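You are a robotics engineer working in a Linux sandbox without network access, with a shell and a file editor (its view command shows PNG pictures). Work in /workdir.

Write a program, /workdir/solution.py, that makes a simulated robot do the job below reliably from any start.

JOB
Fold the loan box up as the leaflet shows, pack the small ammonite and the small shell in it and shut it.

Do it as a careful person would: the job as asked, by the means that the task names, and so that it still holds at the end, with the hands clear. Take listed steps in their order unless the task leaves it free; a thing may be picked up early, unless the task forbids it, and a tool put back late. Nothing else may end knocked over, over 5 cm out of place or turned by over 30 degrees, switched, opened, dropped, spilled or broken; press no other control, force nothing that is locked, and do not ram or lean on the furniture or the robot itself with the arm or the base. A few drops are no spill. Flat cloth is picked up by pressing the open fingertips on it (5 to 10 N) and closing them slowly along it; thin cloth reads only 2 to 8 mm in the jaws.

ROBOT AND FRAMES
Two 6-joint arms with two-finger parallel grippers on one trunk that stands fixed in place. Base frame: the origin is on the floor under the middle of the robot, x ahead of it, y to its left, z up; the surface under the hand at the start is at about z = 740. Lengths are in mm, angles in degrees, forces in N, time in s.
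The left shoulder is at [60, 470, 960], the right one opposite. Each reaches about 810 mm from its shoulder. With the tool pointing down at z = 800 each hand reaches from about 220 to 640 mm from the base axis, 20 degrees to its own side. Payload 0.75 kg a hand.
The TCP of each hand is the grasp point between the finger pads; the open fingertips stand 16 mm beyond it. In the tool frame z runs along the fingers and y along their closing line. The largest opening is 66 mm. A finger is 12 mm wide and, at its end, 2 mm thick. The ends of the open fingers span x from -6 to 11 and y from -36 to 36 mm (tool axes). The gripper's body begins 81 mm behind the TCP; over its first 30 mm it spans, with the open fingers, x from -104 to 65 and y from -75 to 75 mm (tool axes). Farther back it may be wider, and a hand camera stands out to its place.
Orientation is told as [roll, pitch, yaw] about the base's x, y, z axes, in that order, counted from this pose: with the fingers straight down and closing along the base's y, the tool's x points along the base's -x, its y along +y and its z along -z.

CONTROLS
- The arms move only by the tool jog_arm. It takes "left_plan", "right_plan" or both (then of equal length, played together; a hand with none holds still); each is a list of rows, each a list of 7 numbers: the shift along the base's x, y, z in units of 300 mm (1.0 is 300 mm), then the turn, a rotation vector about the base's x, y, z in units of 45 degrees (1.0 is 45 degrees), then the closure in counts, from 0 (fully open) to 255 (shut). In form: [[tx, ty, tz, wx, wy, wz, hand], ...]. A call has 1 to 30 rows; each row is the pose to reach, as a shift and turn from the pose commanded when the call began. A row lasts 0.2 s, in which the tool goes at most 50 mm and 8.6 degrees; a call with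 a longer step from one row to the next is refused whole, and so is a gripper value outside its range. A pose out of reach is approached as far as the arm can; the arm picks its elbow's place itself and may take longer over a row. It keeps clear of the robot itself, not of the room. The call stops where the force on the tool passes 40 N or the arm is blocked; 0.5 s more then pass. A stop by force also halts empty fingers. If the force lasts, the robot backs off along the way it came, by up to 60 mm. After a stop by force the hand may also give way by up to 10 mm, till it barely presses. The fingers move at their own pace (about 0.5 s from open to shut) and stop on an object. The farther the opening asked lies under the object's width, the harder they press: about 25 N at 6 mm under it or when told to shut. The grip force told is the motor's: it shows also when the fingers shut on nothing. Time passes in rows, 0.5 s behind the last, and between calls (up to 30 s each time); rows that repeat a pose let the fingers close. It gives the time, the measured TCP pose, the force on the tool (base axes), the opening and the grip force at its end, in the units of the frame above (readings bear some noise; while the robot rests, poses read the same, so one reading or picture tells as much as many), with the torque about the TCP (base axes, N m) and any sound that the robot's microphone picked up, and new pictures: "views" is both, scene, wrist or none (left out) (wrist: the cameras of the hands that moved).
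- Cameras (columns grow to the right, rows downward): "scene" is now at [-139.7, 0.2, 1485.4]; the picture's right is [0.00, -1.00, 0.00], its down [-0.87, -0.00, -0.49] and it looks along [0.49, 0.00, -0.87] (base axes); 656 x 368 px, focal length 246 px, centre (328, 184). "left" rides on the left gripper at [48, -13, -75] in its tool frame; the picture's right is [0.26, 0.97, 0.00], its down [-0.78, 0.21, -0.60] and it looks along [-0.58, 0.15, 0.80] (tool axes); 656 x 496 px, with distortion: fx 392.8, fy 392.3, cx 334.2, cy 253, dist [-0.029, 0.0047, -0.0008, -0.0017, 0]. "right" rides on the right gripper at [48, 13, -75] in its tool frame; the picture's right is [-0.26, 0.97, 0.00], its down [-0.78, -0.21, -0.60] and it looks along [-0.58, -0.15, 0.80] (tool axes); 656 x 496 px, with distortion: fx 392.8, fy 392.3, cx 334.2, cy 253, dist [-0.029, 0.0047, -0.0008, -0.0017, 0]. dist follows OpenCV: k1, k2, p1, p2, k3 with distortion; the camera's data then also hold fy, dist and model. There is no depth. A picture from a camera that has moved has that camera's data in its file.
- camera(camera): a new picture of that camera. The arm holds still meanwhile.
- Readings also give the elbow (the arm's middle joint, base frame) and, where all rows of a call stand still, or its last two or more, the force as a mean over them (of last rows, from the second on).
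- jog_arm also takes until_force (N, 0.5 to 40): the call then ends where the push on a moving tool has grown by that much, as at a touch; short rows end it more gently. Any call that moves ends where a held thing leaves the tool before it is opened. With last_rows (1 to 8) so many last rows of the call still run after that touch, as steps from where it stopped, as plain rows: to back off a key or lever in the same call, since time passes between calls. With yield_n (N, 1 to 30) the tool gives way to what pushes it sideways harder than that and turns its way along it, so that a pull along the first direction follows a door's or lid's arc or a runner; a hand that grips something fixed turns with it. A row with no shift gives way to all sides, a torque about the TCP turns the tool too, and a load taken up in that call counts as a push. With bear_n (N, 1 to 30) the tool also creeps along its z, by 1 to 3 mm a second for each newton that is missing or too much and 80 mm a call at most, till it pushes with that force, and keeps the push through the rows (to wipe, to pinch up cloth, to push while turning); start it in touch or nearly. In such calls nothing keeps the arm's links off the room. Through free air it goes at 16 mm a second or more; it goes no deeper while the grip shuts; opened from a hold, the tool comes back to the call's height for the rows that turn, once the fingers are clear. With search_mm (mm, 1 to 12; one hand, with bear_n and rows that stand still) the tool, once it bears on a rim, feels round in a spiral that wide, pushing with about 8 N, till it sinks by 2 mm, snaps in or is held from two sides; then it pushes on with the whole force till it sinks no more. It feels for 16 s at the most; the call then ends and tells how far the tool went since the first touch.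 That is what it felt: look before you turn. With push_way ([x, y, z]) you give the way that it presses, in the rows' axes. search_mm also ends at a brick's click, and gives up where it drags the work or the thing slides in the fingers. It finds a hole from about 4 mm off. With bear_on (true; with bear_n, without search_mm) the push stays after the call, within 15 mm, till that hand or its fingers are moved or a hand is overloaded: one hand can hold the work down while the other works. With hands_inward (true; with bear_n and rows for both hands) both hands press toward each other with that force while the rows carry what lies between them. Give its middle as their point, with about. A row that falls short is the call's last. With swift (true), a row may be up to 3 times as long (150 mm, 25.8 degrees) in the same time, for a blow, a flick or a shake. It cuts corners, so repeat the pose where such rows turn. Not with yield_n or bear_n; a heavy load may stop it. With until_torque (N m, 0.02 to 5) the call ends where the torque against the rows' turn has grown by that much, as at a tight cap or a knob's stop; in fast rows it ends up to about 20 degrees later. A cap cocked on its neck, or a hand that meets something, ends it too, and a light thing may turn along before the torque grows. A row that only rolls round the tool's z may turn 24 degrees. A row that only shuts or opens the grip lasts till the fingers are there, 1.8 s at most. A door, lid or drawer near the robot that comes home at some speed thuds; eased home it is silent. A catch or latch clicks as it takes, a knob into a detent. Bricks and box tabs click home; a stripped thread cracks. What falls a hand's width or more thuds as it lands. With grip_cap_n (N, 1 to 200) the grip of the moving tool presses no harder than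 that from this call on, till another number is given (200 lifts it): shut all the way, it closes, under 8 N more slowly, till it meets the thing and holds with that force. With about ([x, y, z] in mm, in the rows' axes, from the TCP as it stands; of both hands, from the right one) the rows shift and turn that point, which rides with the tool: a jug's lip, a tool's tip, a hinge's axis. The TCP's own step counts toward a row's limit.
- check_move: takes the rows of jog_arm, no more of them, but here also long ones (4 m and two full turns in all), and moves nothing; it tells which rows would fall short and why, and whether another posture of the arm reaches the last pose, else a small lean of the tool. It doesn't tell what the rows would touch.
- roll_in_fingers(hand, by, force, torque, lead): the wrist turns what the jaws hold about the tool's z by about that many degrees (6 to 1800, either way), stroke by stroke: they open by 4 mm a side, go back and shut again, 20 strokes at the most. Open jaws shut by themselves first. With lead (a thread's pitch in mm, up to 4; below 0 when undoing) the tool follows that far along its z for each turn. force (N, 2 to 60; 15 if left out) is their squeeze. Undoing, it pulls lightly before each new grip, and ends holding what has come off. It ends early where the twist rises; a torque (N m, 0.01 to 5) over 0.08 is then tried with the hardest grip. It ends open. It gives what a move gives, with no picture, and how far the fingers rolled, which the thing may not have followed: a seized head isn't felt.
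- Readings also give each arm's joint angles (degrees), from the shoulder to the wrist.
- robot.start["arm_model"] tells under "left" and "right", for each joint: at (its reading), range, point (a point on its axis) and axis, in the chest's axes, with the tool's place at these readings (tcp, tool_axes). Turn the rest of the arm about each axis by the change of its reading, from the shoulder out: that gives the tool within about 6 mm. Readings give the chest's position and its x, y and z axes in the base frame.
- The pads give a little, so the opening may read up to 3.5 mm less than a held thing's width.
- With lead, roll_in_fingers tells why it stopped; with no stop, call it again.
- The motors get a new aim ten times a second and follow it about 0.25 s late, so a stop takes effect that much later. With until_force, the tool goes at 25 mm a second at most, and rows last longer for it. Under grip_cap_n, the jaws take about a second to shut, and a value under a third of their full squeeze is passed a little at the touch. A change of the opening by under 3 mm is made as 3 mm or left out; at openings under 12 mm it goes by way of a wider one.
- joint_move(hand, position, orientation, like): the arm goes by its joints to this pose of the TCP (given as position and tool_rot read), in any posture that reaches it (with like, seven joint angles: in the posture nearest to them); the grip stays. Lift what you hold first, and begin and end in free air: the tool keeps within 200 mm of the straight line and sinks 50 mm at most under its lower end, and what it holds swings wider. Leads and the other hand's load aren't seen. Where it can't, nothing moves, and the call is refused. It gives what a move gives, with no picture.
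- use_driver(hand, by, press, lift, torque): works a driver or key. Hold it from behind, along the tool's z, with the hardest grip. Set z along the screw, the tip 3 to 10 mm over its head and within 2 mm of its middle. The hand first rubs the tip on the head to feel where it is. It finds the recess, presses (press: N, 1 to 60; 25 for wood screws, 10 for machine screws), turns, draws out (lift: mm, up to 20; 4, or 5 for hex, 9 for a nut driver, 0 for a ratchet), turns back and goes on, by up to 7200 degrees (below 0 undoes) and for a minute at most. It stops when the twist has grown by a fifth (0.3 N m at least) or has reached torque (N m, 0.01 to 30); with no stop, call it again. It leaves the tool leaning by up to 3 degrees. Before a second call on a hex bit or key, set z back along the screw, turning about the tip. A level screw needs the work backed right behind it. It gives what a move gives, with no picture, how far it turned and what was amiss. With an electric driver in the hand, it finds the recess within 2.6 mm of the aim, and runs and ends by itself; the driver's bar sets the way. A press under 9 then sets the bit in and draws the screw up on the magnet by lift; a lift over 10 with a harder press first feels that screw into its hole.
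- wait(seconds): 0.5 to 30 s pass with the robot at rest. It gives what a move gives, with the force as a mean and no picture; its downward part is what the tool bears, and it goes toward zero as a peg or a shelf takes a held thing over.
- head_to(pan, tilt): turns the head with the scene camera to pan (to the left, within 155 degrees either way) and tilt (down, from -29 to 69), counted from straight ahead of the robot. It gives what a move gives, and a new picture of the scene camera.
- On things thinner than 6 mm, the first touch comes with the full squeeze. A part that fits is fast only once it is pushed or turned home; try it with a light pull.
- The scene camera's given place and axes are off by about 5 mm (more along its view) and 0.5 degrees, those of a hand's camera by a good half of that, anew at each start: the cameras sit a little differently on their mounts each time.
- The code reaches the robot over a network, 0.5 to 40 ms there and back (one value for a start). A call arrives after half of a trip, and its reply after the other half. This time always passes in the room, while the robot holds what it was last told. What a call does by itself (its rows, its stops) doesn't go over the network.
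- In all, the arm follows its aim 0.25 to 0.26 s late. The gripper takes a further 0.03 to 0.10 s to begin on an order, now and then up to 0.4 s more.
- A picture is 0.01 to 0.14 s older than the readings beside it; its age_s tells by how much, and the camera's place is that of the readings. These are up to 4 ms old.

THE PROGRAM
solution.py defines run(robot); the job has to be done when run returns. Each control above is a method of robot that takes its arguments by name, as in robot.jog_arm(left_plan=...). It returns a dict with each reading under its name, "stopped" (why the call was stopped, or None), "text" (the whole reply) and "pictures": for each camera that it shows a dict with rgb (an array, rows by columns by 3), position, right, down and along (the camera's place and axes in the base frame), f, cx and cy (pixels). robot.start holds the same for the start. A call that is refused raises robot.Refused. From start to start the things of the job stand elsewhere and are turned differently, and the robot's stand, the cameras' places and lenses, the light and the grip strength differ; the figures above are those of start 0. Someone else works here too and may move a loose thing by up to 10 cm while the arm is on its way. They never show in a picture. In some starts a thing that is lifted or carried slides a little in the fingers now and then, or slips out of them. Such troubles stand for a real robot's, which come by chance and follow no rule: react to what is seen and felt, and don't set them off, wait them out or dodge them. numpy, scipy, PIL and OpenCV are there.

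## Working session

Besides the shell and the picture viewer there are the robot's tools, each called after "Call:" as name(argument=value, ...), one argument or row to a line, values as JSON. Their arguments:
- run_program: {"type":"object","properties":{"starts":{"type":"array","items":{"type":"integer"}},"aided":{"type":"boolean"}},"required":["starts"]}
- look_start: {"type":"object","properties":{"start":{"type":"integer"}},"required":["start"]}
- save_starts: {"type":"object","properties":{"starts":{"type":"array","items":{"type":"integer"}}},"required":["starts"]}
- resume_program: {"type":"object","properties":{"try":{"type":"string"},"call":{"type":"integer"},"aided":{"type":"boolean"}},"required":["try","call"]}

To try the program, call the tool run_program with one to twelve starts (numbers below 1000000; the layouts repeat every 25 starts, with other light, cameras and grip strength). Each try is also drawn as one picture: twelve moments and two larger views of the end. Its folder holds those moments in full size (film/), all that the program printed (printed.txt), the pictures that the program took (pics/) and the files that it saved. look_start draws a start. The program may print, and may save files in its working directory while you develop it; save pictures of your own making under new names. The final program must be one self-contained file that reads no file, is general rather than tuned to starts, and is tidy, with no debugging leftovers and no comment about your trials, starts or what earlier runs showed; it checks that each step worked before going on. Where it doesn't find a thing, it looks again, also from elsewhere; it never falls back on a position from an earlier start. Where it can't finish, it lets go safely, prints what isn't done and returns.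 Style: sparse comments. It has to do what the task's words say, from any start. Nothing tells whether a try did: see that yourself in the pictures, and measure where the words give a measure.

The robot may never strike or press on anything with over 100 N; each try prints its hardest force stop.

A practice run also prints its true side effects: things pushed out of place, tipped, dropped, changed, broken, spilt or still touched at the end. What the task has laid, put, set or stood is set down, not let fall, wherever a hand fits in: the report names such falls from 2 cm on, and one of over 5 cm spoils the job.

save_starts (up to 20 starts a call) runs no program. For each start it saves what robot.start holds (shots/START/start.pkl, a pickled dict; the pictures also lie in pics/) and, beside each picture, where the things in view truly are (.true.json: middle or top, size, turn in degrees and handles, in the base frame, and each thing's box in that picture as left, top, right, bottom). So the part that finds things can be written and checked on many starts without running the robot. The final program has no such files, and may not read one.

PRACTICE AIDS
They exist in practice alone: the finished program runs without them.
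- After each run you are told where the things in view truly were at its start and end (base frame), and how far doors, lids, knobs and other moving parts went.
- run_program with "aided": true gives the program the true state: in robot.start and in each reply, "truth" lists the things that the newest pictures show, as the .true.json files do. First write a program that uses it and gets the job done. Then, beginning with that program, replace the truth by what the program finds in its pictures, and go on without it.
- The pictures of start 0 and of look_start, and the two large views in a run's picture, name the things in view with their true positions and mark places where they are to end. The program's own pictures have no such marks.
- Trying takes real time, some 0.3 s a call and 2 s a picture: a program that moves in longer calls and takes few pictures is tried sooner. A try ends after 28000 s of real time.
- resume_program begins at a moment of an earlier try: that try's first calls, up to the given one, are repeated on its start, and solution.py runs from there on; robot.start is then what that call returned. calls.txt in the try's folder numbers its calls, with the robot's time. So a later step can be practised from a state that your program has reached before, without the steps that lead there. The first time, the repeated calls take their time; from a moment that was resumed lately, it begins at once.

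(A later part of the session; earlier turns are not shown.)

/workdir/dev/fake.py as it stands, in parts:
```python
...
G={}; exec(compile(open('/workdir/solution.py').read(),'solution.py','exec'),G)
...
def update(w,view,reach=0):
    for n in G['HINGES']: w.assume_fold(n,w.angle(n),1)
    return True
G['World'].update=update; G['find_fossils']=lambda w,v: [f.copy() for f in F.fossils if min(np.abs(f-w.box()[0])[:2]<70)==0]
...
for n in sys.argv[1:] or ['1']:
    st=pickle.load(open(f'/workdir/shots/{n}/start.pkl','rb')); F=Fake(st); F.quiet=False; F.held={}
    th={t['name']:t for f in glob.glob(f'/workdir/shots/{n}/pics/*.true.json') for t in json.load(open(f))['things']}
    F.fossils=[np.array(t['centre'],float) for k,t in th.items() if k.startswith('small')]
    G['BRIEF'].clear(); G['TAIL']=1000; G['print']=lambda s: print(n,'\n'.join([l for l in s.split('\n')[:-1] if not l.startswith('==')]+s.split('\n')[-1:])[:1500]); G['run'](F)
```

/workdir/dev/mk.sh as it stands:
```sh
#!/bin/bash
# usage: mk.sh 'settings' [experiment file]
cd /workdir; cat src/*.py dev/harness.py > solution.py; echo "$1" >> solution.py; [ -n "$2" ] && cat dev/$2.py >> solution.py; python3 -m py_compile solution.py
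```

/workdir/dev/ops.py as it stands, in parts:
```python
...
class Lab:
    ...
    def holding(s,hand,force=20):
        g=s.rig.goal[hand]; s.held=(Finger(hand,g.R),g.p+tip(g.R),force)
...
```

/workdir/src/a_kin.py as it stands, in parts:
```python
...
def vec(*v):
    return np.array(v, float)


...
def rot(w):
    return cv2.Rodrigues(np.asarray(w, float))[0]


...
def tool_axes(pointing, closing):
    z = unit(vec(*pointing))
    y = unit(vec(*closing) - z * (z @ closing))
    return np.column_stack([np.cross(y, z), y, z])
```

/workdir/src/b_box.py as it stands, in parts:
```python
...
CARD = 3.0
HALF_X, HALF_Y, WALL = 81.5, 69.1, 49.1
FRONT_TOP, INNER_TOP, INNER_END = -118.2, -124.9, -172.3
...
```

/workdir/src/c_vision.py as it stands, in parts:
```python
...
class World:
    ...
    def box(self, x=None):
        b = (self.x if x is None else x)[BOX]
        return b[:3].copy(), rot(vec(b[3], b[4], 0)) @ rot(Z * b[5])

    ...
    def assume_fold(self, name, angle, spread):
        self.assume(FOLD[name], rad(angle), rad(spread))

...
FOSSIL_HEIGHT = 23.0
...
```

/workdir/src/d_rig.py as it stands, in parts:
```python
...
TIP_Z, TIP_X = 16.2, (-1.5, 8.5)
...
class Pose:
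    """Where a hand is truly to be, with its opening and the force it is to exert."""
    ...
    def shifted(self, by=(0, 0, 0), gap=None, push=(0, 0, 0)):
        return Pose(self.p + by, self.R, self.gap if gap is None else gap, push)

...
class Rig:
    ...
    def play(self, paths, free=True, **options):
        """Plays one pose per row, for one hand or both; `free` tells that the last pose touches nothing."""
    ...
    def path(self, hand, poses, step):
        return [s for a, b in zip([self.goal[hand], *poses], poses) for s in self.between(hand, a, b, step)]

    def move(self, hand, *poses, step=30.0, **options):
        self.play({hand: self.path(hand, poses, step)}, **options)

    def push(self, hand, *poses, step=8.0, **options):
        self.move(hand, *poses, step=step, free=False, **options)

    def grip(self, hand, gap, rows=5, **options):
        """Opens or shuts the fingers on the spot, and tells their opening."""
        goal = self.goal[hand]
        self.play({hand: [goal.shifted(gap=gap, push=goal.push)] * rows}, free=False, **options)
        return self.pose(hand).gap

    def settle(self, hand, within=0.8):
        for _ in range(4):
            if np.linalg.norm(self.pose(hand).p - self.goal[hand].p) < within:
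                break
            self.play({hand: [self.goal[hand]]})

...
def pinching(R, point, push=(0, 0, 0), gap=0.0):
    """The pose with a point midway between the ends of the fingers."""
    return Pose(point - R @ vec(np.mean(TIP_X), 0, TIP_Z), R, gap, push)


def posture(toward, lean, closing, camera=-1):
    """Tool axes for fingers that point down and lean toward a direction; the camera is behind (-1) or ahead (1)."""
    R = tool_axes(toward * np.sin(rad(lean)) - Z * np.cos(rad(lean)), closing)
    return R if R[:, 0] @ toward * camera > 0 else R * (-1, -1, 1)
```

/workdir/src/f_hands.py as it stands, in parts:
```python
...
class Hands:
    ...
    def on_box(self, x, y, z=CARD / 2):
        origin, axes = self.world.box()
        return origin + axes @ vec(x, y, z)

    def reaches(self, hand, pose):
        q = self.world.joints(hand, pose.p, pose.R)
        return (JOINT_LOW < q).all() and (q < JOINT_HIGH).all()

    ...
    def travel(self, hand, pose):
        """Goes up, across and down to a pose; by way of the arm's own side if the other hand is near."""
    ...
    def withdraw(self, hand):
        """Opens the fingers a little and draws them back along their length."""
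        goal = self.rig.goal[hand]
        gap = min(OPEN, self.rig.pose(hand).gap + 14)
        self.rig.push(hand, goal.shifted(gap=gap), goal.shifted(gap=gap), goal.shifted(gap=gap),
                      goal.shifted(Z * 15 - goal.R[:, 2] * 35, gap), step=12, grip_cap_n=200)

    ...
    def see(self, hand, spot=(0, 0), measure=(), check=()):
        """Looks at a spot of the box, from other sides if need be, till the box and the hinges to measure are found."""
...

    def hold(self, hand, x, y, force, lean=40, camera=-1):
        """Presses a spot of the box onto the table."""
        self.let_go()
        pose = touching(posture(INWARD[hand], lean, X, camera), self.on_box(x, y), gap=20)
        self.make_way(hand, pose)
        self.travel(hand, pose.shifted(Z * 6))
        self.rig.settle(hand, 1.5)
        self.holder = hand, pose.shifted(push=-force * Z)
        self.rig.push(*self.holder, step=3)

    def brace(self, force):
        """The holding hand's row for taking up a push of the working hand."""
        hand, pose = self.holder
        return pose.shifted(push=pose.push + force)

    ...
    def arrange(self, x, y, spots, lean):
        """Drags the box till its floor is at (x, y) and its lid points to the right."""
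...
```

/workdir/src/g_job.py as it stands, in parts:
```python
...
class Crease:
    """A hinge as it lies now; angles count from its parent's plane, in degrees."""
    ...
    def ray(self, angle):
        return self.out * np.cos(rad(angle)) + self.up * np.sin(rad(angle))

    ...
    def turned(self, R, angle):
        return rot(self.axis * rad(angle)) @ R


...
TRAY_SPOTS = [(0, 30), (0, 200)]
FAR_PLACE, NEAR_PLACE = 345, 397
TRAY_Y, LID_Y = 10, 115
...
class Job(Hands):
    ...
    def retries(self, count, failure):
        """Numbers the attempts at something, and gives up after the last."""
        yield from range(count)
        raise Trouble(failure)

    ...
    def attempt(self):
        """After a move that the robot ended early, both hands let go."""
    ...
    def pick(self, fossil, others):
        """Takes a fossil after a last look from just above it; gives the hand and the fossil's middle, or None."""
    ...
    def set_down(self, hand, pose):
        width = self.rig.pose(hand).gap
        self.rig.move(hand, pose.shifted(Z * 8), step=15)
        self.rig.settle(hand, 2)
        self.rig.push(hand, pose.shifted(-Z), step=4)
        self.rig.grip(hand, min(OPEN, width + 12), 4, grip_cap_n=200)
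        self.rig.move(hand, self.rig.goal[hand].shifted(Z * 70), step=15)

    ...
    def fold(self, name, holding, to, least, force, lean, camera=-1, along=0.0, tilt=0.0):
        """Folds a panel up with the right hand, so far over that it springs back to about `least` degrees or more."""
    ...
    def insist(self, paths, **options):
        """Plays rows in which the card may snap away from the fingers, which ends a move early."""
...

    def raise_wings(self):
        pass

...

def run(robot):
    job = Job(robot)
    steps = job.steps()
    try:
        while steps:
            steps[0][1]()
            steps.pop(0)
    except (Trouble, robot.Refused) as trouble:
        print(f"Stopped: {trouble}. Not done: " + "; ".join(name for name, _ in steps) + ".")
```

Call:
resume_program(
  try="047_start12",
  call=290,
  aided=true,
)

```text
start 12: the program ran to its end; ended at 729 s after 39 calls; force stops 0; side effects: none; picture: runs/048_start12/film.png
truly, at the start (base frame, mm): loan box middle [341.0, -188.0, 741.0], turned 162.0 degrees; small ammonite middle [362.0, 81.0, 751.0], turned -10.0 degrees; loan box inside top [340.0, -190.0, 743.0], turned 162.0 degrees; small shell middle [377.0, 148.0, 751.0], turned 13.0 degrees; loan box back wall middle [311.0, -277.0, 741.0], turned to -0.0 degrees (shut 90.0, open 0.0); loan box left side middle [441.0, -222.0, 741.0], turned to -0.0 degrees (shut 90.0, open 0.0); loan box left back ear middle [412.0, -310.0, 741.0], turned to 0.0 degrees (shut 90.0, open 0.0); loan box front wall middle [370.0, -99.0, 741.0], turned to -0.0 degrees (shut 90.0, open 0.0); loan box right side middle [240.0, -155.0, 741.0], turned to -0.0 degrees (shut 90.0, open 0.0); loan box inner wall middle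 [387.0, -47.0, 741.0], turned to 0.0 degrees (shut 90.0, open 0.0); loan box right back ear middle [211.0, -244.0, 741.0], turned to 0.0 degrees (shut 90.0, open 0.0); loan box left front ear middle [471.0, -131.0, 741.0], turned to -0.0 degrees (shut 90.0, open 0.0); loan box wall top middle [379.0, -73.0, 741.0], turned to -0.0 degrees (shut 90.0, open 0.0); loan box lid middle [284.0, -361.0, 741.0], turned to -0.0 degrees (shut 90.0, open 0.0); loan box left lid wing middle [373.0, -394.0, 741.0], turned to 0.0 degrees (shut 90.0, open 0.0); loan box right front ear middle [270.0, -65.0, 741.0], turned to -0.0 degrees (shut 90.0, open 0.0)
truly, at the end (base frame, mm): loan box middle [359.0, -1.0, 742.0], turned 179.0 degrees; small ammonite middle [383.0, 266.0, 751.0], turned -10.0 degrees; loan box inside top [359.0, -3.0, 743.0], turned 179.0 degrees; small shell middle [481.0, 268.0, 751.0], turned 12.0 degrees; loan box right back ear middle [303.0, -67.0, 766.0], turned to 87.5 degrees (shut 90.0, open 0.0); loan box right side middle [277.0, 0.0, 766.0], turned to 89.0 degrees (shut 90.0, open 0.0); loan box back wall middle [357.0, -95.0, 742.0], turned to -0.1 degrees (shut 90.0, open 0.0); loan box right lid wing middle [259.0, -185.0, 742.0], turned to 0.1 degrees (shut 90.0, open 0.0); loan box left back ear middle [412.0, -70.0, 766.0], turned to 86.9 degrees (shut 90.0, open 0.0); loan box lid middle [355.0, -184.0, 742.0], turned to 0.1 degrees (shut 90.0, open 0.0); loan box wall top middle [360.0, 65.0, 791.0], turned to 86.3 degrees (shut 90.0, open 0.0); loan box front wall middle [360.0, 68.0, 766.0], turned to 89.4 degrees (shut 90.0, open 0.0); loan box inner wall middle [360.0, 61.0, 767.0], turned to 92.8 degrees (shut 90.0, open 0.0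); loan box left side middle [441.0, -3.0, 766.0], turned to 89.0 degrees (shut 90.0, open 0.0); loan box lid flap middle [353.0, -267.0, 742.0], turned to 0.0 degrees (shut 90.0, open 0.0); loan box left lid wing middle [450.0, -189.0, 742.0], turned to 0.1 degrees (shut 90.0, open 0.0)
truly, parts that move: loan box back wall turns from 90 (shut) to 0 (open) degrees: -0 at the start, -1.5 to 0.1 on the way, -0.1 at the end; loan box left side turns from 90 (shut) to 0 (open) degrees: -0 at the start, -0 to 140.2 on the way, 89 at the end; loan box left back ear turns from 90 (shut) to 0 (open) degrees: 0 at the start, -11.8 to 148.8 on the way, 86.9 at the end; loan box front wall turns from 90 (shut) to 0 (open) degrees: -0 at the start, -1 to 91 on the way, 89.4 at the end; loan box right side turns from 90 (shut) to 0 (open) degrees: -0 at the start, -0 to 140.8 on the way, 89 at the end; loan box inner wall turns from 90 (shut) to 0 (open) degrees: 0 at the start, 0 to 114.5 on the way, 92.8 at the end; loan box right back ear turns from 90 (shut) to 0 (open) degrees: 0 at the start, -12.9 to 149.9 on the way, 87.5 at the end; loan box left front ear turns from 90 (shut) to 0 (open) degrees: -0 at the start, -11.9 to 148 on the way, 89.6 at the end
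   [323] heard: click, click
== s7 call 329 t=729 front=89 top=86 inner=93 NS=89 NFE=90 NBE=88 FS=89 FFE=90 FBE=87 box=(359,-1,179) ammonite=(383,266,751) shell=(481,268,751)
```

```bash
cd /workdir && cat runs/048_start12/log.txt | cut -c1-230
```

```text
  291 travel   l tip[ -44.9 -150.4   89.3] e[ 0.1 -2.1 -0.8] F[-0.7  0.1  0.9] g45.1
  292 bend_rim   l tip[ -43.5 -108.9   31.8] e[ 1.5 -0.6 -0.9] F[ 2.3 -0.8  1.6] g45.1
  293 bend_rim   l tip[ -45.1 -107.2   31.7] e[-0.1  1.  -1.1] F[ 1.5 -1.2  1.4] g45.1
  294 bend_rim front=42 inner=12  l tip[ -45.6 -107.3   31.8] e[-0.6  1.  -0.9] F[ 2.8 -2.3  2.4] g2.2
  295 bend_rim front=8 top=86 inner=22  l tip[ -45.8 -119.8    7. ] e[-0.9 -2.8 -1.7] F[ 3.4 -6.2  7.4] g2.9
  296 bend_rim top=88 
  297 bend_rim front=33 top=63 inner=11  l tip[ -45.6 -111.6   27.3] e[-0.7 -2.5 -2.9] F[-2.3  2.4 -0.5] g2.2
  298 bend_rim front=27 top=50 inner=15  l tip[ -45.7 -110.7   27.6] e[-0.8 -1.7 -2.6] F[-2.4  2.1 -1.7] g30.4
  299 bend_rim   l tip[-44.4 -93.8 101.6] e[ 0.5  0.9 -2.2] F[-0.5 -0.8 -1.1] g30.4
 see301 l 30 ok 171 182 0 box[-1.9  5.3] 0.3 front=25~1(27) top=53~4(50) inner=14~5(15)
  302 travel   l tip[ -43.7 -120.4   50.7] e[ 1.1 -1.1 -3. ] F[-0.3 -0.   0.7] g66.0
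  303 roll_rim   l tip[-43.9 -88.   30.8] e[ 1.1 -0.9 -0.5] F[ 2.5 -2.7  0.7] g66.0
  304 roll_rim front=88 top=48 NFE=93 FFE=92  l tip[-44.5 -49.6  64.8] e[ 0.5 -1.5 -0.4] F[ 3.5 -5.1  1.1] g66.0
  305 insist front=91 NFE=96 FFE=96  l tip[-45.9 -52.1  61.2] e[-0.8 -0.1  1.8] F[ 1.6 -3.8  0.8] g51.7 r tip[ 1.3 36.6  3.5] e[-0.2  0.9 -1.5] F[ 1.3  1.3 24.2] g20.5
  306 insist top=50 inner=22  l tip[-46.9 -49.7  53.7] e[-1.8  0.2  1.4] F[ 2.7 -3.8  3.3] g49.1 r tip[ 1.3 36.6  3.5] e[-0.2  0.9 -1.5] F[ 0.3  2.1 23.8] g20.5
  307 insist top=56 inner=37 NS=84  l tip[-47.4 -50.8  45.9] e[-2.4 -0.7  1.4] F[ 2.5 -3.3  4.4] g42.9 r tip[ 1.3 36.6  3.5] e[-0.2  0.9 -1.5] F[ 0.3  1.8 22.7] g20.5
  308 insist top=51 inner=54  l tip[-47.9 -50.5  42.2] e[-2.7  0.6  3.5] F[ 2.2 -4.4  7.7] g41.1 r tip[ 1.3 36.6  3.5] e[-0.2  0.9 -1.5] F[ 0.6  1.8 22.3] g20.5
  309 insist top=46 inner=76 NFE=94 FFE=94  l tip[-48.6 -53.1  34.7] e[-3.4 -0.2  5.7] F[ 3.1 -4.5 10.1] g37.0 r tip[ 1.3 36.7  3.5] e[-0.2  1.  -1.5] F[-0.   1.4 22.2] g20.5
  310 insist top=44 inner=89 FS=85  l tip[-49.  -55.8  29.8] e[-3.9 -0.   8.8] F[ 1.4 -2.3 17.4] g31.5 r tip[ 1.1 36.7  3.4] e[-0.3  1.  -1.6] F[-0.5  0.3 22.2] g20.2
  311 insist top=47 inner=101 NS=86 NFE=92 FFE=92  l tip[-49.5 -59.1  23.3] e[-4.3 -0.4 11.3] F[ 2.2 -4.1 15.5] g25.5 r tip[ 1.1 36.7  3.4] e[-0.3  1.  -1.6] F[ 1.9  5.5 25.6] g20.0
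  312 insist front=89 top=55 inner=109 NFE=90 NBE=90 FS=87 FFE=90 FBE=89  l tip[-49.9 -63.8  21.1] e[-4.7 -0.2 13.2] F[ 2.4 -2.7  5. ] g16.3 r tip[ 1.1 36.7  3.4] e[-0.3  1.  -1.6] F[ 1.5  5.5 27. ] g20.0
  313 insist top=65 inner=114 NS=88  l tip[-50.2 -67.4  18.3] e[-5.  -1.9 10.3] F[ 0.3 -0.1  6.4] g8.6 r tip[ 1.1 36.5  3.4] e[-0.4  0.9 -1.6] F[-0.6  5.2 26.2] g19.8
  314 let_go NBE=88 FBE=87  r tip[ 0.7 34.7 33.2] e[-0.8 -0.9 -1.8] F[-0.5 -2.5 -1.9] g20.2
  315 seat_tabs   r tip[ 61.1 -63.4  65.1] e[-0.9  0.1  3. ] F[ 1.1  4.6 -0.4] g0.0
  316 seat_tabs   r tip[ 60.9 -64.3  61.9] e[-1.1 -0.7 -0.2] F[-0.3  1.4  0.7] g0.0
  317 seat_tabs   r tip[ 62.2 -62.3  59.5] e[ 0.2  1.1 -2.6] F[-0.7 -1.1  0.2] g0.0
  318 seat_tabs   r tip[ 61.6 -62.6  63. ] e[-0.4  0.8  0.9] F[ 0.3  1.9 -1.7] g0.0
  319 seat_tabs   r tip[ 62.3 -64.1  62. ] e[ 0.4 -0.5 -0.1] F[-1.1 -3.9 -0.7] g0.0
  320 insist top=67  r tip[ 63.9 -63.   51.3] e[ 1.9  0.4 -0.8] F[-0.3  0.7 13.9] g0.0
  321 insist inner=112  r tip[ 63.7 -63.1  51.3] e[ 1.7  0.4 -0.8] F[-1.5 -0.2 18.3] g0.0
  322 insist top=69  r tip[ 63.8 -62.7  51.1] e[ 1.6  0.8 -0.9] F[-0.1  4.6 22.4] g0.0
   [323] heard: click, click
  323 insist top=86 inner=93 FS=89  l tip[-49.5 -67.1  18.1] e[-4.3 -1.6 10.1] F[ 2.2 -2.6  1. ] g12.3 r tip[ 63.6 -62.1  49.4] e[ 1.4  1.3 -2.6] F[ 0.1  3.3 21. ] g0.0
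  324 insist   l tip[-49.5 -67.1  18.1] e[-4.3 -1.6 10.1] F[ 3.4 -2.3 -0.2] g16.5 r tip[ 63.6 -62.1  49.3] e[ 1.4  1.3 -2.7] F[-0.2  2.9 21.3] g0.0
  325 insist   l tip[-49.5 -67.1  18.1] e[-4.3 -1.6 10.1] F[ 2.9 -2.6  1.1] g30.4 r tip[ 63.6 -62.1  49.3] e[ 1.4  1.3 -2.7] F[-0.3  2.4 20.7] g0.0
  326 seat_tabs   r tip[ 60.1  94.7 100.6] e[ 0.  -1.8 -1.6] F[-0.9 -2.9 -1. ] g0.0
  327 seat_tabs   l tip[-45.5 -65.   77.5] e[-0.5  0.7 -0.5] F[-0.   0.5 -1.2] g30.4
 see329 l 30 ok 260 261 1 box[-2.2  7. ] 0.1 top=90~3(86)
== s7 call 329 t=729 front=89 top=86 inner=93 NS=89 NFE=90 NBE=88 FS=89 FFE=90 FBE=87 box=(359,-1,179) ammonite=(383,266,751) shell=(481,268,751)
```

```bash
cd /workdir && for i in 037 043 044 045 046; do echo == $i; cat runs/${i}_start1/printed.txt | cut -c1-190; done; sed -n '/def ride/,/def need/p' old/ops.py | head -50
```

```text
== 037
carried  lback ear=88 rback ear=88 wall top=90 lside=89 rside=89 front wall=89 inner wall=89 rfront ear=90 lfront ear=90 [388.0, 83.0, 742.0] -180.0 0
look True 230 379 [388.2  80.3] 180.1 [388.0, 83.0, 742.0] -180.0 0
hold   [388.0, 83.0, 742.0] -180.0 0 [64.8 88.6  7. ]
STATE a call 15
in tip [-119.   189.2   -0.8] F [-4.  -0.7 -0.4]  [388.0, 83.0, 742.0] -180.0 0
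arc tip [-105.4  191.9   27.9] F [-13.8  -3.6   5.5] llid wing=45 [390.0, 81.0, 742.0] 179.0 0 [28.7 88.6  7.1]
beside tip [-130.4  191.2    5.5] F [2.5 2.  0.6] llid wing=18 [390.0, 81.0, 742.0] 179.0 0 [28.6 88.6  7. ]
90 tip [-81.6 189.8  34.1] F [-6.7 -2.2 -0.2] llid wing=84 [390.0, 81.0, 742.0] 179.0 0
140 tip [-58.4 190.8  26.8] F [-4.3 -1.6  0.7] llid wing=127 [390.0, 81.0, 742.0] 179.0 0
168 tip [-45.5 190.6   5.9] F [0.3 0.9 8. ] llid wing=172 [390.0, 81.0, 742.0] 179.0 0 [10.6 99.  22.2]
held tip [-45.5 190.6   5.9] F [0.3 0.9 8. ]  [390.0, 81.0, 742.0] 179.0 0
rest  llid wing=101 [390.0, 81.0, 742.0] 179.0 0 [10.6 99.  22.7]
STATE l call 31
in tip [120.5 187.5  -0.3] F [ 8.4  5.4 11. ]  [390.0, 79.0, 742.0] 179.0 0 [-3.8 13.4 -3.1] [17. -0. 42.  9. 16. 92.] [ 56.  70. 138.  33.  62. 137.]
arc tip [107.  187.1  26.9] F [10.  -2.1  1.9] rlid wing=42 [391.0, 79.0, 742.0] 179.0 0 [22.2 19.5 -3.4] [ 49.  25.  44.  12.  14. 129.] [ 53.  70. 117.  25.  54. 131.]
beside tip [129.  192.    2.3] F [-0.  -0.2  1.1] rlid wing=16 [391.0, 79.0, 742.0] 179.0 0 [22.2  9.4 -3.3] [ 50.  23.  44.  12.  16. 129.] [ 55.  70. 119.  24.  54. 134.]
90 tip [ 82.3 187.9  33.2] F [ 3.9 -1.2 -2.9] rlid wing=82 [391.0, 79.0, 742.0] 179.0 0 [14.7 15.2  2.7]
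140 tip [ 51.1 189.1  21.7] F [1.9 0.4 4.8] rlid wing=142 [391.0, 79.0, 742.0] 179.0 0 [ 8.9 51.4  8.6]
168 tip [ 44.3 189.3   7.1] F [0.8 1.1 4.3] rlid wing=171 [391.0, 79.0, 742.0] 179.0 0 [ 0.9 61.4  7.6]
held tip [ 44.3 189.3   7.1] F [0.8 1.1 4.3] rlid wing=172 [391.0, 79.0, 742.0] 179.0 0
rest  rlid wing=101 [391.0, 79.0, 742.0] 179.0 0 [ 0.9 50.7  7.6]
STATE r call 48
in tip [ -1.3 290.4  -1.3] F [2.8 7.6 3.4]  [391.0, 79.0, 742.0] 179.0 0 [12.  67.3  0.7]
arc tip [ -1.7 272.2  33.8] F [ 1.8 10.8 10.8] lid flap=58 [391.0, 79.0, 742.0] 179.0 0 [26.2 99.   7.7]
beside tip [  0.7 300.2   5.3] F [-0.5 -0.2  1.2] lid flap=28 [391.0, 79.0, 742.0] 179.0 0 [26.2 99.   7.5]
90 tip [ -0.3 250.2  30.7] F [2.2 4.6 0.1] lid flap=92 [391.0, 79.0, 742.0] 179.0 0
140 tip [  0.1 218.6  21.4] F [-0.4 -0.4  4.6] lid flap=148 [391.0, 79.0, 742.0] 179.0 0
168 tip [  0.2 214.    7. ] F [1.2 2.3 3.8] lid flap=172 [391.0, 79.0, 742.0] 179.0 0
held tip [  0.2 214.    7. ] F [1.2 2.3 3.8]  [391.0, 79.0, 742.0] 179.0 0
rest  lid flap=101 [391.0, 79.0, 742.0] 179.0 0
STATE f call 65
look True 189 320 [391.4  76.8] 179.8 [391.0, 79.0, 742.0] 179.0 0
end   [391.0, 79.0, 742.0] 179.0 0 [22.  99.  11.1]
STATE d call 70
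== 043
in tip [115.8 186.6  -0.4] F [3.4 1.8 4.8] wall top=90 rside=89 rback ear=88 inner wall=89 lid flap=57 rfront ear=90 front wall=89 lback ear=88 lside=89 lfront ear=90 llid wing=77 rlid wing=
arc tip [ 92.7 194.5  25.4] F [ 4.2 -2.1 -3.6] rlid wing=65 [390.0, 81.0, 742.0] -180.0 0 [22.2 21.3 -4.1] [ 49.  25.  43.  12.  15. 129.] [ 53.  71. 117.  25.  55. 131.]
beside tip [130.2 189.8   4.6] F [-0.7 -1.5  1. ] rlid wing=31 [390.0, 81.0, 742.0] -180.0 0 [22.2 11.2 -4. ] [ 50.  23.  43.  12.  16. 130.] [ 54.  71. 119.  24.  54. 133.]
90 tip [ 81.6 188.9  31.1] F [ 3.4 -1.4 -3.7] rlid wing=83 [390.0, 81.0, 742.0] -180.0 0 [14.7 17.   2.8]
140 tip [ 52.3 188.8  21.9] F [4.1 0.2 2.3] rlid wing=140 [390.0, 81.0, 742.0] -180.0 0 [ 8.9 53.1  8.7]
rest  rlid wing=82 [390.0, 81.0, 742.0] -180.0 0 [ 8.9 51.3  8.8]
look True 221 321 [390.4  77.5] 180.1 [390.0, 80.0, 742.0] -180.0 0
end   [390.0, 80.0, 742.0] -180.0 0 [21.7 80.9 -0.1] [ 38.   1.  32.   2.  32. -38.] [ 51.  67. 125.  26.  77. 138.]
STATE a call 28
lifted tip [ -0.9 210.9 116.1] F [ 2.  -0.5 -4.1] lid flap=51 back wall=30 lid=10 [391.0, 79.0, 741.0] -180.0 0
rest tip [ -1.2 257.4 109.6] F [-1.3 -0.6 -1.3] lid flap=55 back wall=11 lid=0 [391.0, 78.0, 741.0] -180.0 0
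top tip [  2.5 -70.4  48.7] F [ 0.9 -1.9 18.3] front wall=90 [392.0, 78.0, 741.0] -180.0 0
STATE b call 40
under  back wall=22 lid=5 [392.0, 78.0, 742.0] -180.0 0
(60, 5) tip [  0.4 148.6 136.5] F [2.1 1.9 0.4] lfront ear=91 back wall=56 lid=11 [392.0, 78.0, 742.0] -180.0 1
(90, 10) tip [  0.4  58.4 149.5] F [2.6 3.1 0.8] lfront ear=90 back wall=90 [392.0, 78.0, 742.0] -180.0 0
(90, 30) tip [  0.2  23.8 136.6] F [2.3 3.5 0.8] lid=30 [392.0, 78.0, 742.0] -180.0 1
(89, 50) tip [ -0.3  -9.5 131. ] F [ 7.1 10.2  8.7] front wall=91 back wall=91 lid=42 rlid wing=83 [392.0, 78.0, 749.0] -180.0 6
STATE c call 46
== 044
157 tip [-48.6 190.4  13.1] F [-1.   0.6  3.1] wall top=90 rside=89 rback ear=88 inner wall=89 lid flap=57 lback ear=88 lside=89 rlid wing=82 llid wing=159 [391.0, 79.0, 742.0] -180.0 0 [13.
rest  llid wing=94 [391.0, 79.0, 742.0] -180.0 0
   [15] left hand out of reach, approached as far as the arm can: row 19 (row 19: joint 2 at its end (1 is at the shoulder); short by 11.0 mm and 1.0 degrees)
152 tip [ 49.2 189.4  16.7] F [3.  1.3 2.8] rlid wing=151 [391.0, 77.0, 742.0] -180.0 0 [-5.8 44.6 -4.5] [17. -4. 39. 10. 22. 94.] [ 56.  72. 137.  33.  65. 134.]
rest  rlid wing=90 [391.0, 77.0, 742.0] -180.0 0 [ 5.7 51.6  8.3]
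look True 162 293 [385.2  86. ] 180.5 [386.0, 89.0, 742.0] -180.0 0
end   [386.0, 89.0, 742.0] -180.0 0 [21.7 81.2 -0.7] [ 38.   1.  30.   2.  31. -38.] [ 51.  68. 125.  26.  77. 138.]
STATE a call 26
   [33] stopped in row 2 (left hand): the force on the tool passed its limit at 46 N (the readings are from after the stop); the commanded pose is now the measured one
lifted tip [ -1.6 213.3 115.5] F [ 0.9  0.3 -3. ] lid flap=49 rlid wing=89 back wall=32 lid=11 [398.0, 80.0, 742.0] -180.0 0
rest tip [ -0.7 257.2 107.5] F [-1.5  0.2 -1.8] lid flap=52 back wall=12 lid=0 [397.0, 83.0, 741.0] -179.0 0
top tip [  2.6 -71.8  46. ] F [ 1.  -2.2 15.5]  [397.0, 83.0, 741.0] -179.0 0
STATE b call 46
under  lid flap=53 back wall=23 lid=5 [397.0, 83.0, 742.0] -179.0 0
(60, 5) tip [  0.1 148.4 135.3] F [ 1.4  2.1 -0.4] back wall=59 lid=10 [397.0, 83.0, 742.0] -179.0 0
(90, 10) tip [ -2.9  57.9 146.9] F [2.3 3.  1.4] rback ear=90 lback ear=90 back wall=90 lid=13 [397.0, 83.0, 742.0] -179.0 0
(90, 30) tip [ -3.6  24.8 134. ] F [ 1.9  5.8 -0.1] lid=32 [397.0, 83.0, 742.0] -179.0 0
(89, 50) tip [ -5.   -6.8 116.3] F [2.7 3.9 0.3] lid=51 [397.0, 83.0, 742.0] -179.0 0
STATE c call 52
off tip [  -1.9 -112.7   61.2] F [-3.   1.2 -1.2]  [397.0, 85.0, 741.0] -179.0 0
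66 tip [ -2.8 -21.9  90.4] F [2.8 4.5 1.5] lid=67 [396.0, 85.0, 741.0] -179.0 0
STATE e call 54
fence tip [ -2.4 -74.4  47.6] F [ 2.1 -4.9 -0.8] lid flap=70 [398.0, 85.0, 741.0] -180.0 0
70 tip [ -6.1 -22.8  90.8] F [2.6 6.6 6.8] lid flap=72 [400.0, 86.0, 741.0] -179.0 0
73 tip [ -8.1 -25.7  89.7] F [ 4.9 10.   8.5] lid flap=71 lid=68 [402.0, 88.0, 741.0] -178.0 0
77 tip [-10.  -27.7  87.5] F [ 4.5 12.  11.8] lid flap=69 lid=69 [404.0, 89.0, 741.0] -178.0 0
away tip [  -2.7 -137.8  104.7] F [-1.9  0.8 -0.7] lid flap=26 back wall=89 lid=77 [402.0, 90.0, 741.0] -177.0 0
90 tip [ -4.4 -33.8  55. ] F [2.9 3.8 7.7] lid flap=16 back wall=90 lid=87 [403.0, 92.0, 741.0] -177.0 0 [85.7 99.   9.6]
press tip [ -5.1 -34.2  53.3] F [ 1.1  3.2 12.2] lid flap=2 lid=88 [403.0, 93.0, 741.0] -177.0 0 [85.7 99.   8.8]
STATE f call 62
off  rback ear=89 lid flap=18 lback ear=89 back wall=84 lid=66 [402.0, 100.0, 742.0] -179.0 0 [85.7 99.  10.1]
end  rback ear=88 lback ear=88 back wall=52 lid=53 front wall=89 [402.0, 100.0, 742.0] -179.0 0
later   [402.0, 100.0, 742.0] -179.0 0
== 045
before tip [   0.6 -112.8   77.3] F [ 2.4 -0.2  0.7] lid=67 lid flap=53 wall top=90 inner wall=89 rlid wing=89 llid wing=94 rside=89 back wall=90 lside=89 rback ear=90 lback ear=90 [396.0, 8
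fence tip [  0.  -61.7  63. ] F [ 1.2 -2.   1.4] lid=72 lid flap=68 [396.0, 68.0, 741.0] 180.0 0
70 tip [  1.4 -26.1  80.6] F [4.3 3.3 1.8] lid=75 lid flap=58 [396.0, 67.0, 741.0] 180.0 0
75 tip [ -0.5 -28.6  71.9] F [3.4 3.2 1.2] lid=79 [397.0, 68.0, 741.0] 180.0 0 [23.4 99.  11.7]
away tip [  -3.1 -137.8  105.6] F [-2.6  0.8 -1.6]  [397.0, 68.0, 741.0] 180.0 0
90 tip [ -5.1 -35.6  56.7] F [3.  5.8 6.9] lid=87 lid flap=24 [400.0, 73.0, 742.0] 179.0 0 [85.7 99.   8.4]
press tip [ -5.  -34.9  53.6] F [1.  1.4 9.8] lid=89 lid flap=2 [400.0, 73.0, 741.0] 179.0 0 [85.7 99.   7.6]
STATE f call 9
off  lid=69 lid flap=18 back wall=84 rback ear=89 lback ear=89 [400.0, 77.0, 742.0] 179.0 0 [85.7 99.   8.9]
end  lid=57 lid flap=19 back wall=56 rback ear=88 lback ear=88 front wall=89 [400.0, 15.0, 742.0] -179.0 0
later   [400.0, 15.0, 742.0] -179.0 0
== 046
slid tip [ 0.6  5.8 75.3] F [-2.3 -3.1  0.4] lid=69 lid flap=53 wall top=90 front wall=89 inner wall=89 rlid wing=89 rside=89 [396.0, 84.0, 741.0] -179.0 0
over   [396.0, 84.0, 741.0] -179.0 0
[array([-73.3,  91. ]), array([-29.6,  91.7])] took   [396.0, 84.0, 741.0] -179.0 0
behind tip [ 0.4 71.7 32.3] F [-2.3 -2.3 -2. ] lid=65 lid flap=56 [397.0, 91.0, 741.0] -179.0 0
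STATE a call 14
[array([-70.9,  83.6]), array([-30.7,  91.2])] 65 tip [-1.7 71.2 31. ] F [1.1 4.  1.6] lid=68 lid flap=67 [396.0, 92.0, 741.0] -179.0 0
[array([-67.4,  78.2]), array([-30.7,  89.7])] 78 tip [-2.3 71.3 30.7] F [1.9 5.1 2.1] lid=69 lid flap=82 [396.0, 92.0, 741.0] -179.0 0
[array([-62.7,  76.3]), array([-29.8,  91.1])] 90 tip [-2.8 70.  30.3] F [2.5 6.9 0.7] lid flap=99 [396.0, 94.0, 741.0] -179.0 0
[array([-56.5,  76.2]), array([-30. ,  92.3])] 103 tip [-2.8 70.1 30.3] F [1.3 5.6 0.8] lid=70 lid flap=115 [397.0, 94.0, 741.0] -179.0 0
[array([-58.2,  68.1]), array([-32.5,  85.5])] 70 tip [-2.8 70.  30.3] F [1.  3.9 1.1] lid=72 lid flap=112 [397.0, 95.0, 741.0] -179.0 0
[array([-58.9,  61.6]), array([-33.6,  80. ])] 73 tip [-2.7 70.  30.3] F [0.6 3.8 0.4] lid=76 lid flap=113 [397.0, 95.0, 741.0] -179.0 0
[array([-60.1,  54.7]), array([-35.4,  73.4])] 76 tip [-2.6 69.9 30.3] F [1.6 4.  1.7] lid=79 lid flap=112 [397.0, 95.0, 741.0] -179.0 0
let tip [-1.8 68.2 30.8] F [-0.1  0.2  2.6] lid=80 lid flap=93 [396.0, 98.0, 741.0] -179.0 0
90  lid=94 lid flap=85 rside=90 [396.0, 99.0, 741.0] -179.0 0
press  lid=95 [396.0, 99.0, 741.0] -179.0 0
off   [396.0, 99.0, 742.0] -179.0 0
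end  back wall=88 llid wing=93 lside=90 [396.0, 99.0, 742.0] -179.0 0
later  rback ear=89 [396.0, 99.0, 742.0] -179.0 0
    def ride(s,f,c,L,a,force,r):
        if a>60:
            g=Finger(f.hand,rot(-c.axis*rad(np.interp(a,(90,140),(0,getattr(f,'extra',0)))))@f.R,c.out)
            return g.at(c.at(r,a)-c.ray(a+90)*1.5,c.ray(a+90)*force,np.interp(a,(60,90,130),(OPEN,40,14)))
        depth=min(L-r,L*np.sin(rad(a))-3)
        return f.at(c.at(L,a)+f.R[:,2]*0-c.ray(80)*depth,c.ray(155)*force/np.sin(rad(min(90,a+25))))
    def sweep(s,f,c,L,a0,a1,force,r):
        s.rig.move(f.hand,*[s.ride(f,c,L,a,force,r) for a in np.linspace(a0,a1,int(abs(a1-a0)/10)+2)],step=8,free=False); s.show(a1,f)
    def back(s,f,c,L,a0,a1,r):
        s.rig.move(f.hand,*[s.ride(f,c,L,a,0,r) for a in np.linspace(a0,a1,int(abs(a1-a0)/10)+2)],step=8,free=False)
        s.rig.move(f.hand,s.rig.goal[f.hand].shifted(Z*45))
    def ear(s,hand,name,flip,to=150,wait=20,r=36):
        side=PANELS[name].parent; was=s.w.angle(side); s.w.assume_fold(side,85,0); c=Crease(s.w,name); s.w.assume_fold(side,was,1)
        down=-c.axis*np.sign(c.axis[2]); R=tool_axes(down,c.up)
        if (R[:,0]@c.out>0)==flip: R=R@rot(Z*np.pi)
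        def at(a,gap=0): A=rot(c.axis*rad(a))@R; return Pose(c.at(r,a)-A@vec(3.5,0,TIP_Z),A,gap)
        print('q6',[round(deg(s.w.joints(hand,at(a).p,at(a).R)[5])) for a in (0,to)])
        f=Finger(hand,R)
        travel(s.rig,hand,at(0,40),850,35); s.rig.settle(hand,1.5); s.rig.move(hand,at(0,40),step=10)
        s.rig.play({hand:[at(0)]*6},free=False,grip_cap_n=16); print('gap',s.rig.reply[hand+'_finger_gap'],end=' '); s.show('grip',f)
        for a0,a1 in ((0,90),(90,to)):
            s.rig.play({hand:[at(a) for a in np.linspace(a0,a1,int((a1-a0)/7)+2)[1:]]},free=False); print('gap',s.rig.reply[hand+'_finger_gap'],end=' '); s.show(a1,f)
        s.spy.wait(seconds=wait)
        s.rig.play({hand:[at(a) for a in np.linspace(to,88,10)]+[at(88,30)]*3},free=False,grip_cap_n=200); s.rig.move(hand,s.rig.goal[hand].shifted(Z*50)); s.show('rest')
    def need(s,name,least):
```

```bash
cd /workdir && python3 - <<'E'
p='src/g_job.py'; s=open(p).read()
a=s.index("    def raise_wings(self):"); b=s.index("def run(robot):")
s=s[:a]+'''    # ------------------------------------------------------------ lid

    def raise_wings(self):
        """The wings are to stand upright; the flap is to keep the spring with which it holds the lid shut."""
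        self.arrange(NEAR_PLACE, LID_Y, TRAY_SPOTS, 20)
        self.fold("near wing", (-32, 174, 24, 30, 1), 160, 88, 3.5, 18, 1, -8)
        self.fold("flap", (0, 148, 24, 30, 1), 96, 45, 3, 0, tilt=14)
        self.arrange(FAR_PLACE, LID_Y, TRAY_SPOTS, 20)
        self.fold("far wing", (32, 174, 24, 30, 1), 160, 88, 3.5, 25, 1, 8)

    def stow(self, fossil, others, spot):
        """Carries a fossil low to the front wall, lifts it over and sets it on the floor of the box."""
        taken = self.pick(fossil, others)
        if not taken:
            return False
        hand, fossil = taken
        held, axes = self.rig.goal[hand], self.world.box()[1]
        closing = held.R[:, 1] @ axes
        turn = np.arctan(closing[0] / closing[1])

        def over(x, y, z):
            return Pose(self.on_box(x, y, z + FOSSIL_HEIGHT / 2) + rot(Z * turn) @ (held.p - fossil), rot(Z * turn) @ held.R, 0)

        if not self.reaches(hand, over(*spot, 0)):
            turn -= np.pi * np.sign(turn)
        self.rig.move(hand, held.shifted(Z * 32), over(spot[0], -135, 32), over(spot[0], -110, 60), over(*spot, 60), step=20)
        self.set_down(hand, over(*spot, CARD / 2))
        return True

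    def pack(self):
        packed = 0
        for _ in self.retries(8, "a fossil is not in the box"):
            fossils = self.fossils(2 - packed)
            self.see("left")
            if fossils:
                with self.attempt():
                    packed += self.stow(fossils[0], fossils[1:], (-38 + 76 * packed, -8))
            if packed == 2:
                self.see("left")
                return

    def lift_lid(self):
        """Lifts the lid by its flap, so that it stays a little off the table."""
        world, rig = self.world, self.rig
        self.hold("left", 0, 45, 18, 25, 1)
        self.see("right", (0, 185), ["flap"])
        crease, flap = Crease(world, "back"), world.angle("flap")
        R = posture(X, 0, crease.out)

        def at(angle, gap=0.0, pull=0.0):
            return pinching(crease.turned(R, flap - 90 + 0.95 * angle), crease.at(WALL + LID, angle) + 12 * crease.ray(flap + angle),
                            pull * (crease.ray(angle) + 0.3 * crease.ray(angle + 90)), gap)

        self.travel("right", at(0, 30).shifted(45 * crease.ray(flap)))
        rig.move("right", at(0, 30), step=12)
        rig.settle("right", 1.5)
        if rig.grip("right", 0) > 0.8:
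            rig.play({"right": [at(angle, pull=min(4, 1 + angle)) for angle in range(0, 40, 3)]}, free=False)
            rig.robot.wait(seconds=5)
            rig.play({"right": [at(angle) for angle in range(36, 15, -4)]}, free=False)
        self.withdraw("right")
        world.assume_fold("back", 14, 8)
        self.see("right", (0, 140), ["back"])

    def swing_lid(self):
        """While the left hand holds the front wall, a right fingertip swings the lid over and keeps it there."""
        world, rig = self.world, self.rig
        self.hold("left", 0, -70, 16, 25, 1, WALL + CARD / 2)
        crease, back, lid = Crease(world, "back"), world.angle("back"), world.angle("lid")
        rig.push("left", self.brace(4 * crease.out))

        def behind(back, lid, r=108, force=1.2, lean=45):
            R, slope = posture(-crease.out, lean, crease.axis), back + lid
            point = crease.at(WALL, back) + r * crease.ray(slope) - crease.ray(slope + 90) * CARD / 2
            corner = R @ vec(np.interp(slope, (120, 150), TIP_X), 0, TIP_Z)
            return Pose(point - corner, R, 0, force * crease.ray(slope + 90))

        if back < 30:
            self.travel("right", behind(4, 0, 185, 0))
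            rig.move("right", behind(4, 0, 130, 0), behind(6, 0, 120, 0), behind(20, 0, 118), step=12)
        else:
            self.travel("right", behind(back - 12, lid, force=0))
        rig.push("right", *(behind(angle, max(lid, 5), 114) for angle in range(30, 81, 10) if angle > back),
                 *(behind(90, angle) for angle in range(10, 51, 10) if angle > lid), behind(89, max(lid, 50)), step=12)
        (_, holding), self.holder = self.holder, None
        rig.push("left", holding.shifted(), holding.shifted(Z * 10 - crease.out * 15), holding.shifted(Z * 15 - crease.out * 110), step=12)
        rig.push("right", behind(90, 57, 100, lean=42), behind(90, 66, 100, lean=40), behind(90, 66, 66, 2, 56), step=6)
        for name, angle, spread in (("back", 90, 1), ("lid", 68, 4), ("flap", world.angle("flap"), 6)):
            world.assume_fold(name, angle, spread)

    def tuck_flap(self):
        """The left hand takes the lid's corner and squeezes the flap in; the right one backs the box meanwhile."""
        world, rig = self.world, self.rig
        self.see("left", (0, -30), check=["lid", "flap"])
        crease, start, R = Crease(world, "back"), world.angle("flap"), rig.goal["right"].R

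        def on_lid(lid, r, off=0.0):
            return crease.at(WALL, 90) + r * crease.ray(90 + lid) - (CARD / 2 + off) * crease.ray(180 + lid)

        def spanning(inner, outer, push=0 * Z):
            pointing = np.cross(inner - outer, crease.axis)
            R = tool_axes(-pointing * np.sign(pointing[2]), inner - outer)
            return pinching(R if R[0, 0] < 0 else R * (-1, -1, 1), (inner + outer) / 2, push, np.linalg.norm(inner - outer))

        def corner(lid, flap, squeeze=0.0, down=0.0, off=(0, 0)):
            slope = 90 + lid + flap
            outer = on_lid(lid, LID, -CARD / 2) + 24 * crease.ray(slope) - (CARD / 2 + off[1]) * crease.ray(slope + 90)
            return spanning(on_lid(lid, LID - 22, off[0]), outer, squeeze * crease.ray(slope + 90) - down * Z)

        def backing(off, height=32, force=0.0):
            point = crease.at(height, 90) + crease.out * (CARD / 2 + off)
            return Pose(point - R @ vec(TIP_X[0], 0, TIP_Z), R, 0, -force * crease.out)

        def level_with_wall(lid, force):
            return spanning(on_lid(lid, LID - 24), on_lid(lid, LID - 24) - 32 * crease.out, -force * Z)

        self.travel("left", corner(66, start, off=(25, 25)).shifted(-8 * crease.out, 50))
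        rig.move("left", corner(66, start, off=(3, 8)), step=8)
        rig.settle("left")
        rig.push("left", corner(67, start, down=1.2, off=(0, 3)))
        rig.move("right", rig.goal["right"].shifted(30 * (Z + crease.out)), backing(25, 80), backing(15), backing(2), step=15)
        rig.settle("right")
        flaps = np.linspace(start, 103, 9)
        forces = np.interp(flaps, (55, 95), (0, 3.5))
        self.insist({"left": [corner(67, flap, force, 1.5) for flap, force in zip(flaps, forces)],
                     "right": [backing(0, force=force) for force in forces]})
        self.insist({"left": [corner(lid, 103 - (lid - 70) * 0.8, 3, 2.5) for lid in range(68, 78)]})
        self.insist({"left": rig.path("left", [level_with_wall(77, 2.5)], 6), "right": [backing(0), backing(3)]})
        self.insist({"left": [level_with_wall(lid, 3) for lid in range(78, 91, 2)] + [level_with_wall(90, 8)] * 2})
        rig.robot.wait(seconds=8)
        rig.push("left", level_with_wall(90, 0), level_with_wall(90, 0).shifted(Z * 40), step=6)
        rig.move("right", backing(40, 45), backing(90, 120))

    def shut(self):
        world = self.world
        for _ in self.retries(5, "the lid does not stay shut"):
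            with self.attempt():
                if world.angle("back") < 8:
                    self.lift_lid()
                    continue
                self.swing_lid()
                self.tuck_flap()
            for name, angle, spread in (("back", 80, 20), ("lid", 80, 20), ("flap", 85, 2)):
                world.assume_fold(name, angle, spread)
            self.see("left", measure=["back", "lid"])
            if world.angle("back") > 84 and world.angle("lid") > 85:
                return


'''+s[b:]
open(p,'w').write(s)
p='src/f_hands.py'; s=open(p).read()
s=s.replace("lean=40, camera=-1):\n        \"\"\"Presses a spot","lean=40, camera=-1, z=CARD / 2):\n        \"\"\"Presses a spot").replace("self.on_box(x, y), gap=20)","self.on_box(x, y, z), gap=20)")
open(p,'w').write(s)
p='src/b_box.py'; s=open(p).read()
s=s.replace("HALF_X, HALF_Y, WALL = 81.5, 69.1, 49.1","HALF_X, HALF_Y, WALL, LID = 81.5, 69.1, 49.1, 128.0")
open(p,'w').write(s)
p='dev/fake.py'; s=open(p).read()
s=s.replace("F.quiet=False","F.quiet=True")
s=s.replace("    for n in G['HINGES']: w.assume_fold(n,w.angle(n),1)\n","    for n in G['HINGES']: w.assume_fold(n,90 if n in ('back','lid') and w.angle(n)==80 else w.angle(n),1)\n")
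open(p,'w').write(s)
E
dev/mk.sh 'SHOW=True'; python3 dev/fake.py 12
```

```text
12    [218] click
   [219] click
   [220] click
   [221] click
   [222] click
   [223] click
   [224] click
   [225] click
   [226] click
   [227] click
   [228] click
   [229] click
   [230] click
   [231] click
   [232] click
   [233] click
   [234] click
   [235] click
   [236] click
   [237] click
   [238] click
   [239] click
   [240] click
   [241] click
   [242] click
   [243] click
   [244] click
   [245] click
   [246] click
   [247] click
   [248] click
   [249] click
   [250] click
   [251] click
  !270 ['sweep', 'push', 'move'] right apart 3 platform 27 card 72
  !272 ['sweep', 'push', 'move'] right apart 3 platform 59 card 72
== s10 call 389 t=919
```

```bash
cd /workdir && sed -i 's/"near wing", (-32, 174/"near wing", (-55, 174/' src/g_job.py && sed -i "s/if not l.startswith('==')\]/if not l.startswith('==') and 'click' not in l]/" dev/fake.py && dev/mk.sh 'SHOW=True' && python3 dev/fake.py 12; dev/mk.sh 'FROM="048_start12/s7"; TRACE={"pry","sweep","insist","swing_lid","tuck_flap","lift_lid","set_down","stow"}; KEEP=True; SHOW=True; TAIL=12'
```

```text
12   !260 ['hold', 'travel', 'move'] left apart 121 platform 136 card 2
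  !261 ['hold', 'push', 'move'] left apart 177 platform 184 card 0
  !267 ['raise_wings', 'fold', 'pry'] left apart 99 platform 184 card 0
  !268 ['raise_wings', 'fold', 'pry'] left apart 99 platform 184 card 0
  !277 ['let_go', 'push', 'move'] left apart 133 platform 184 card 0
== s10 call 389 t=919
```

Call:
resume_program(
  try="048_start12",
  call=329,
  aided=true,
)

```text
start 12: the program ran to its end; ended at 1231 s after 215 calls; force stops 0; side effects: none; picture: runs/049_start12/film.png
truly, at the start (base frame, mm): loan box middle [341.0, -188.0, 741.0], turned 162.0 degrees; small ammonite middle [362.0, 81.0, 751.0], turned -10.0 degrees; loan box inside top [340.0, -190.0, 743.0], turned 162.0 degrees; small shell middle [377.0, 148.0, 751.0], turned 13.0 degrees; loan box back wall middle [311.0, -277.0, 741.0], turned to -0.0 degrees (shut 90.0, open 0.0); loan box left side middle [441.0, -222.0, 741.0], turned to -0.0 degrees (shut 90.0, open 0.0); loan box left back ear middle [412.0, -310.0, 741.0], turned to 0.0 degrees (shut 90.0, open 0.0); loan box front wall middle [370.0, -99.0, 741.0], turned to -0.0 degrees (shut 90.0, open 0.0); loan box right side middle [240.0, -155.0, 741.0], turned to -0.0 degrees (shut 90.0, open 0.0); loan box inner wall middle [387.0, -47.0, 741.0], turned to 0.0 degrees (shut 90.0, open 0.0); loan box right back ear middle [211.0, -244.0, 741.0], turned to 0.0 degrees (shut 90.0, open 0.0); loan box left front ear middle [471.0, -131.0, 741.0], turned to -0.0 degrees (shut 90.0, open 0.0); loan box wall top middle [379.0, -73.0, 741.0], turned to -0.0 degrees (shut 90.0, open 0.0); loan box lid middle [284.0, -361.0, 741.0], turned to -0.0 degrees (shut 90.0, open 0.0); loan box left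 lid wing middle [373.0, -394.0, 741.0], turned to 0.0 degrees (shut 90.0, open 0.0); loan box right front ear middle [270.0, -65.0, 741.0], turned to -0.0 degrees (shut 90.0, open 0.0)
truly, at the end (base frame, mm): loan box middle [354.0, 108.0, 741.0], turned -180.0 degrees; loan box back wall middle [354.0, 38.0, 766.0], turned to 87.6 degrees (shut 90.0, open 0.0); loan box wall top middle [354.0, 174.0, 791.0], turned to 86.1 degrees (shut 90.0, open 0.0); loan box lid flap middle [354.0, 166.0, 783.0], turned to 91.5 degrees (shut 90.0, open 0.0); loan box front wall middle [354.0, 178.0, 766.0], turned to 89.4 degrees (shut 90.0, open 0.0); loan box lid middle [354.0, 101.0, 797.0], turned to 87.0 degrees (shut 90.0, open 0.0); loan box inner wall middle [354.0, 170.0, 767.0], turned to 93.1 degrees (shut 90.0, open 0.0); loan box right lid wing middle [259.0, 104.0, 800.0], turned to -8.5 degrees (shut 90.0, open 0.0); loan box left lid wing middle [430.0, 106.0, 779.0], turned to 93.1 degrees (shut 90.0, open 0.0); loan box right side middle [272.0, 108.0, 766.0], turned to 89.1 degrees (shut 90.0, open 0.0); loan box left side middle [436.0, 108.0, 766.0], turned to 89.2 degrees (shut 90.0, open 0.0); box leaflet middle [679.0, -129.0, 873.0], turned -88.0 degrees; girdle plate middle [370.0, 578.0, 801.0], turned 0.0 degrees; girdle plate middle [370.0, 623.0, 801.0], turned 0.0 degrees; girdle holder middle [370.0, 600.0, 750.0], turned -90.0 degrees
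truly, parts that move: loan box back wall turns from 90 (shut) to 0 (open) degrees: -0 at the start, -0.7 to 90.5 on the way, 87.6 at the end; loan box left side turns from 90 (shut) to 0 (open) degrees: -0 at the start, -0 to 89.2 on the way, 89.2 at the end; loan box left back ear turns from 90 (shut) to 0 (open) degrees: 0 at the start, 0 to 90.4 on the way, 89.4 at the end; loan box front wall turns from 90 (shut) to 0 (open) degrees: -0 at the start, -0 to 91 on the way, 89.4 at the end; loan box right side turns from 90 (shut) to 0 (open) degrees: -0 at the start, -0 to 89.1 on the way, 89.1 at the end; loan box inner wall turns from 90 (shut) to 0 (open) degrees: 0 at the start, 0 to 114.5 on the way, 93.1 at the end; loan box right back ear turns from 90 (shut) to 0 (open) degrees: 0 at the start, 0 to 90.4 on the way, 89.4 at the end; loan box left front ear turns from 90 (shut) to 0 (open) degrees: -0 at the start, -0 to 96.8 on the way, 89.6 at the end
  !503 ['shut', 'tuck_flap', 'move'] right apart 28 platform 85 card 1
  !504 ['shut', 'tuck_flap', 'settle'] right apart 76 platform 85 card 1
  !505 ['shut', 'tuck_flap', 'settle'] right apart 76 platform 85 card 1
  !506 ['shut', 'tuck_flap', 'settle'] right apart 76 platform 85 card 1
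  !507 ['shut', 'tuck_flap', 'insist'] right apart 99 platform 85 card 0
  !509 ['shut', 'tuck_flap', 'insist'] right apart 99 platform 85 card 0
  !533 ['shut', 'tuck_flap', 'move'] right apart 35 platform 84 card 0
  !534 ['shut', 'tuck_flap', 'settle'] right apart 103 platform 84 card 0
  !535 ['shut', 'tuck_flap', 'settle'] right apart 103 platform 84 card 0
  !536 ['shut', 'tuck_flap', 'insist'] right apart 99 platform 84 card -1
  !538 ['shut', 'tuck_flap', 'insist'] right apart 99 platform 84 card -1
== s10 call 544 t=1231 front=89 top=86 inner=93 back=88 lid=87 flap=92 NS=89 NFE=90 NBE=89 NW=-8 FS=89 FFE=90 FBE=89 FW=93 box=(354,108,-180) ammonite=(317,118,754) shell=(392,119,754)
```

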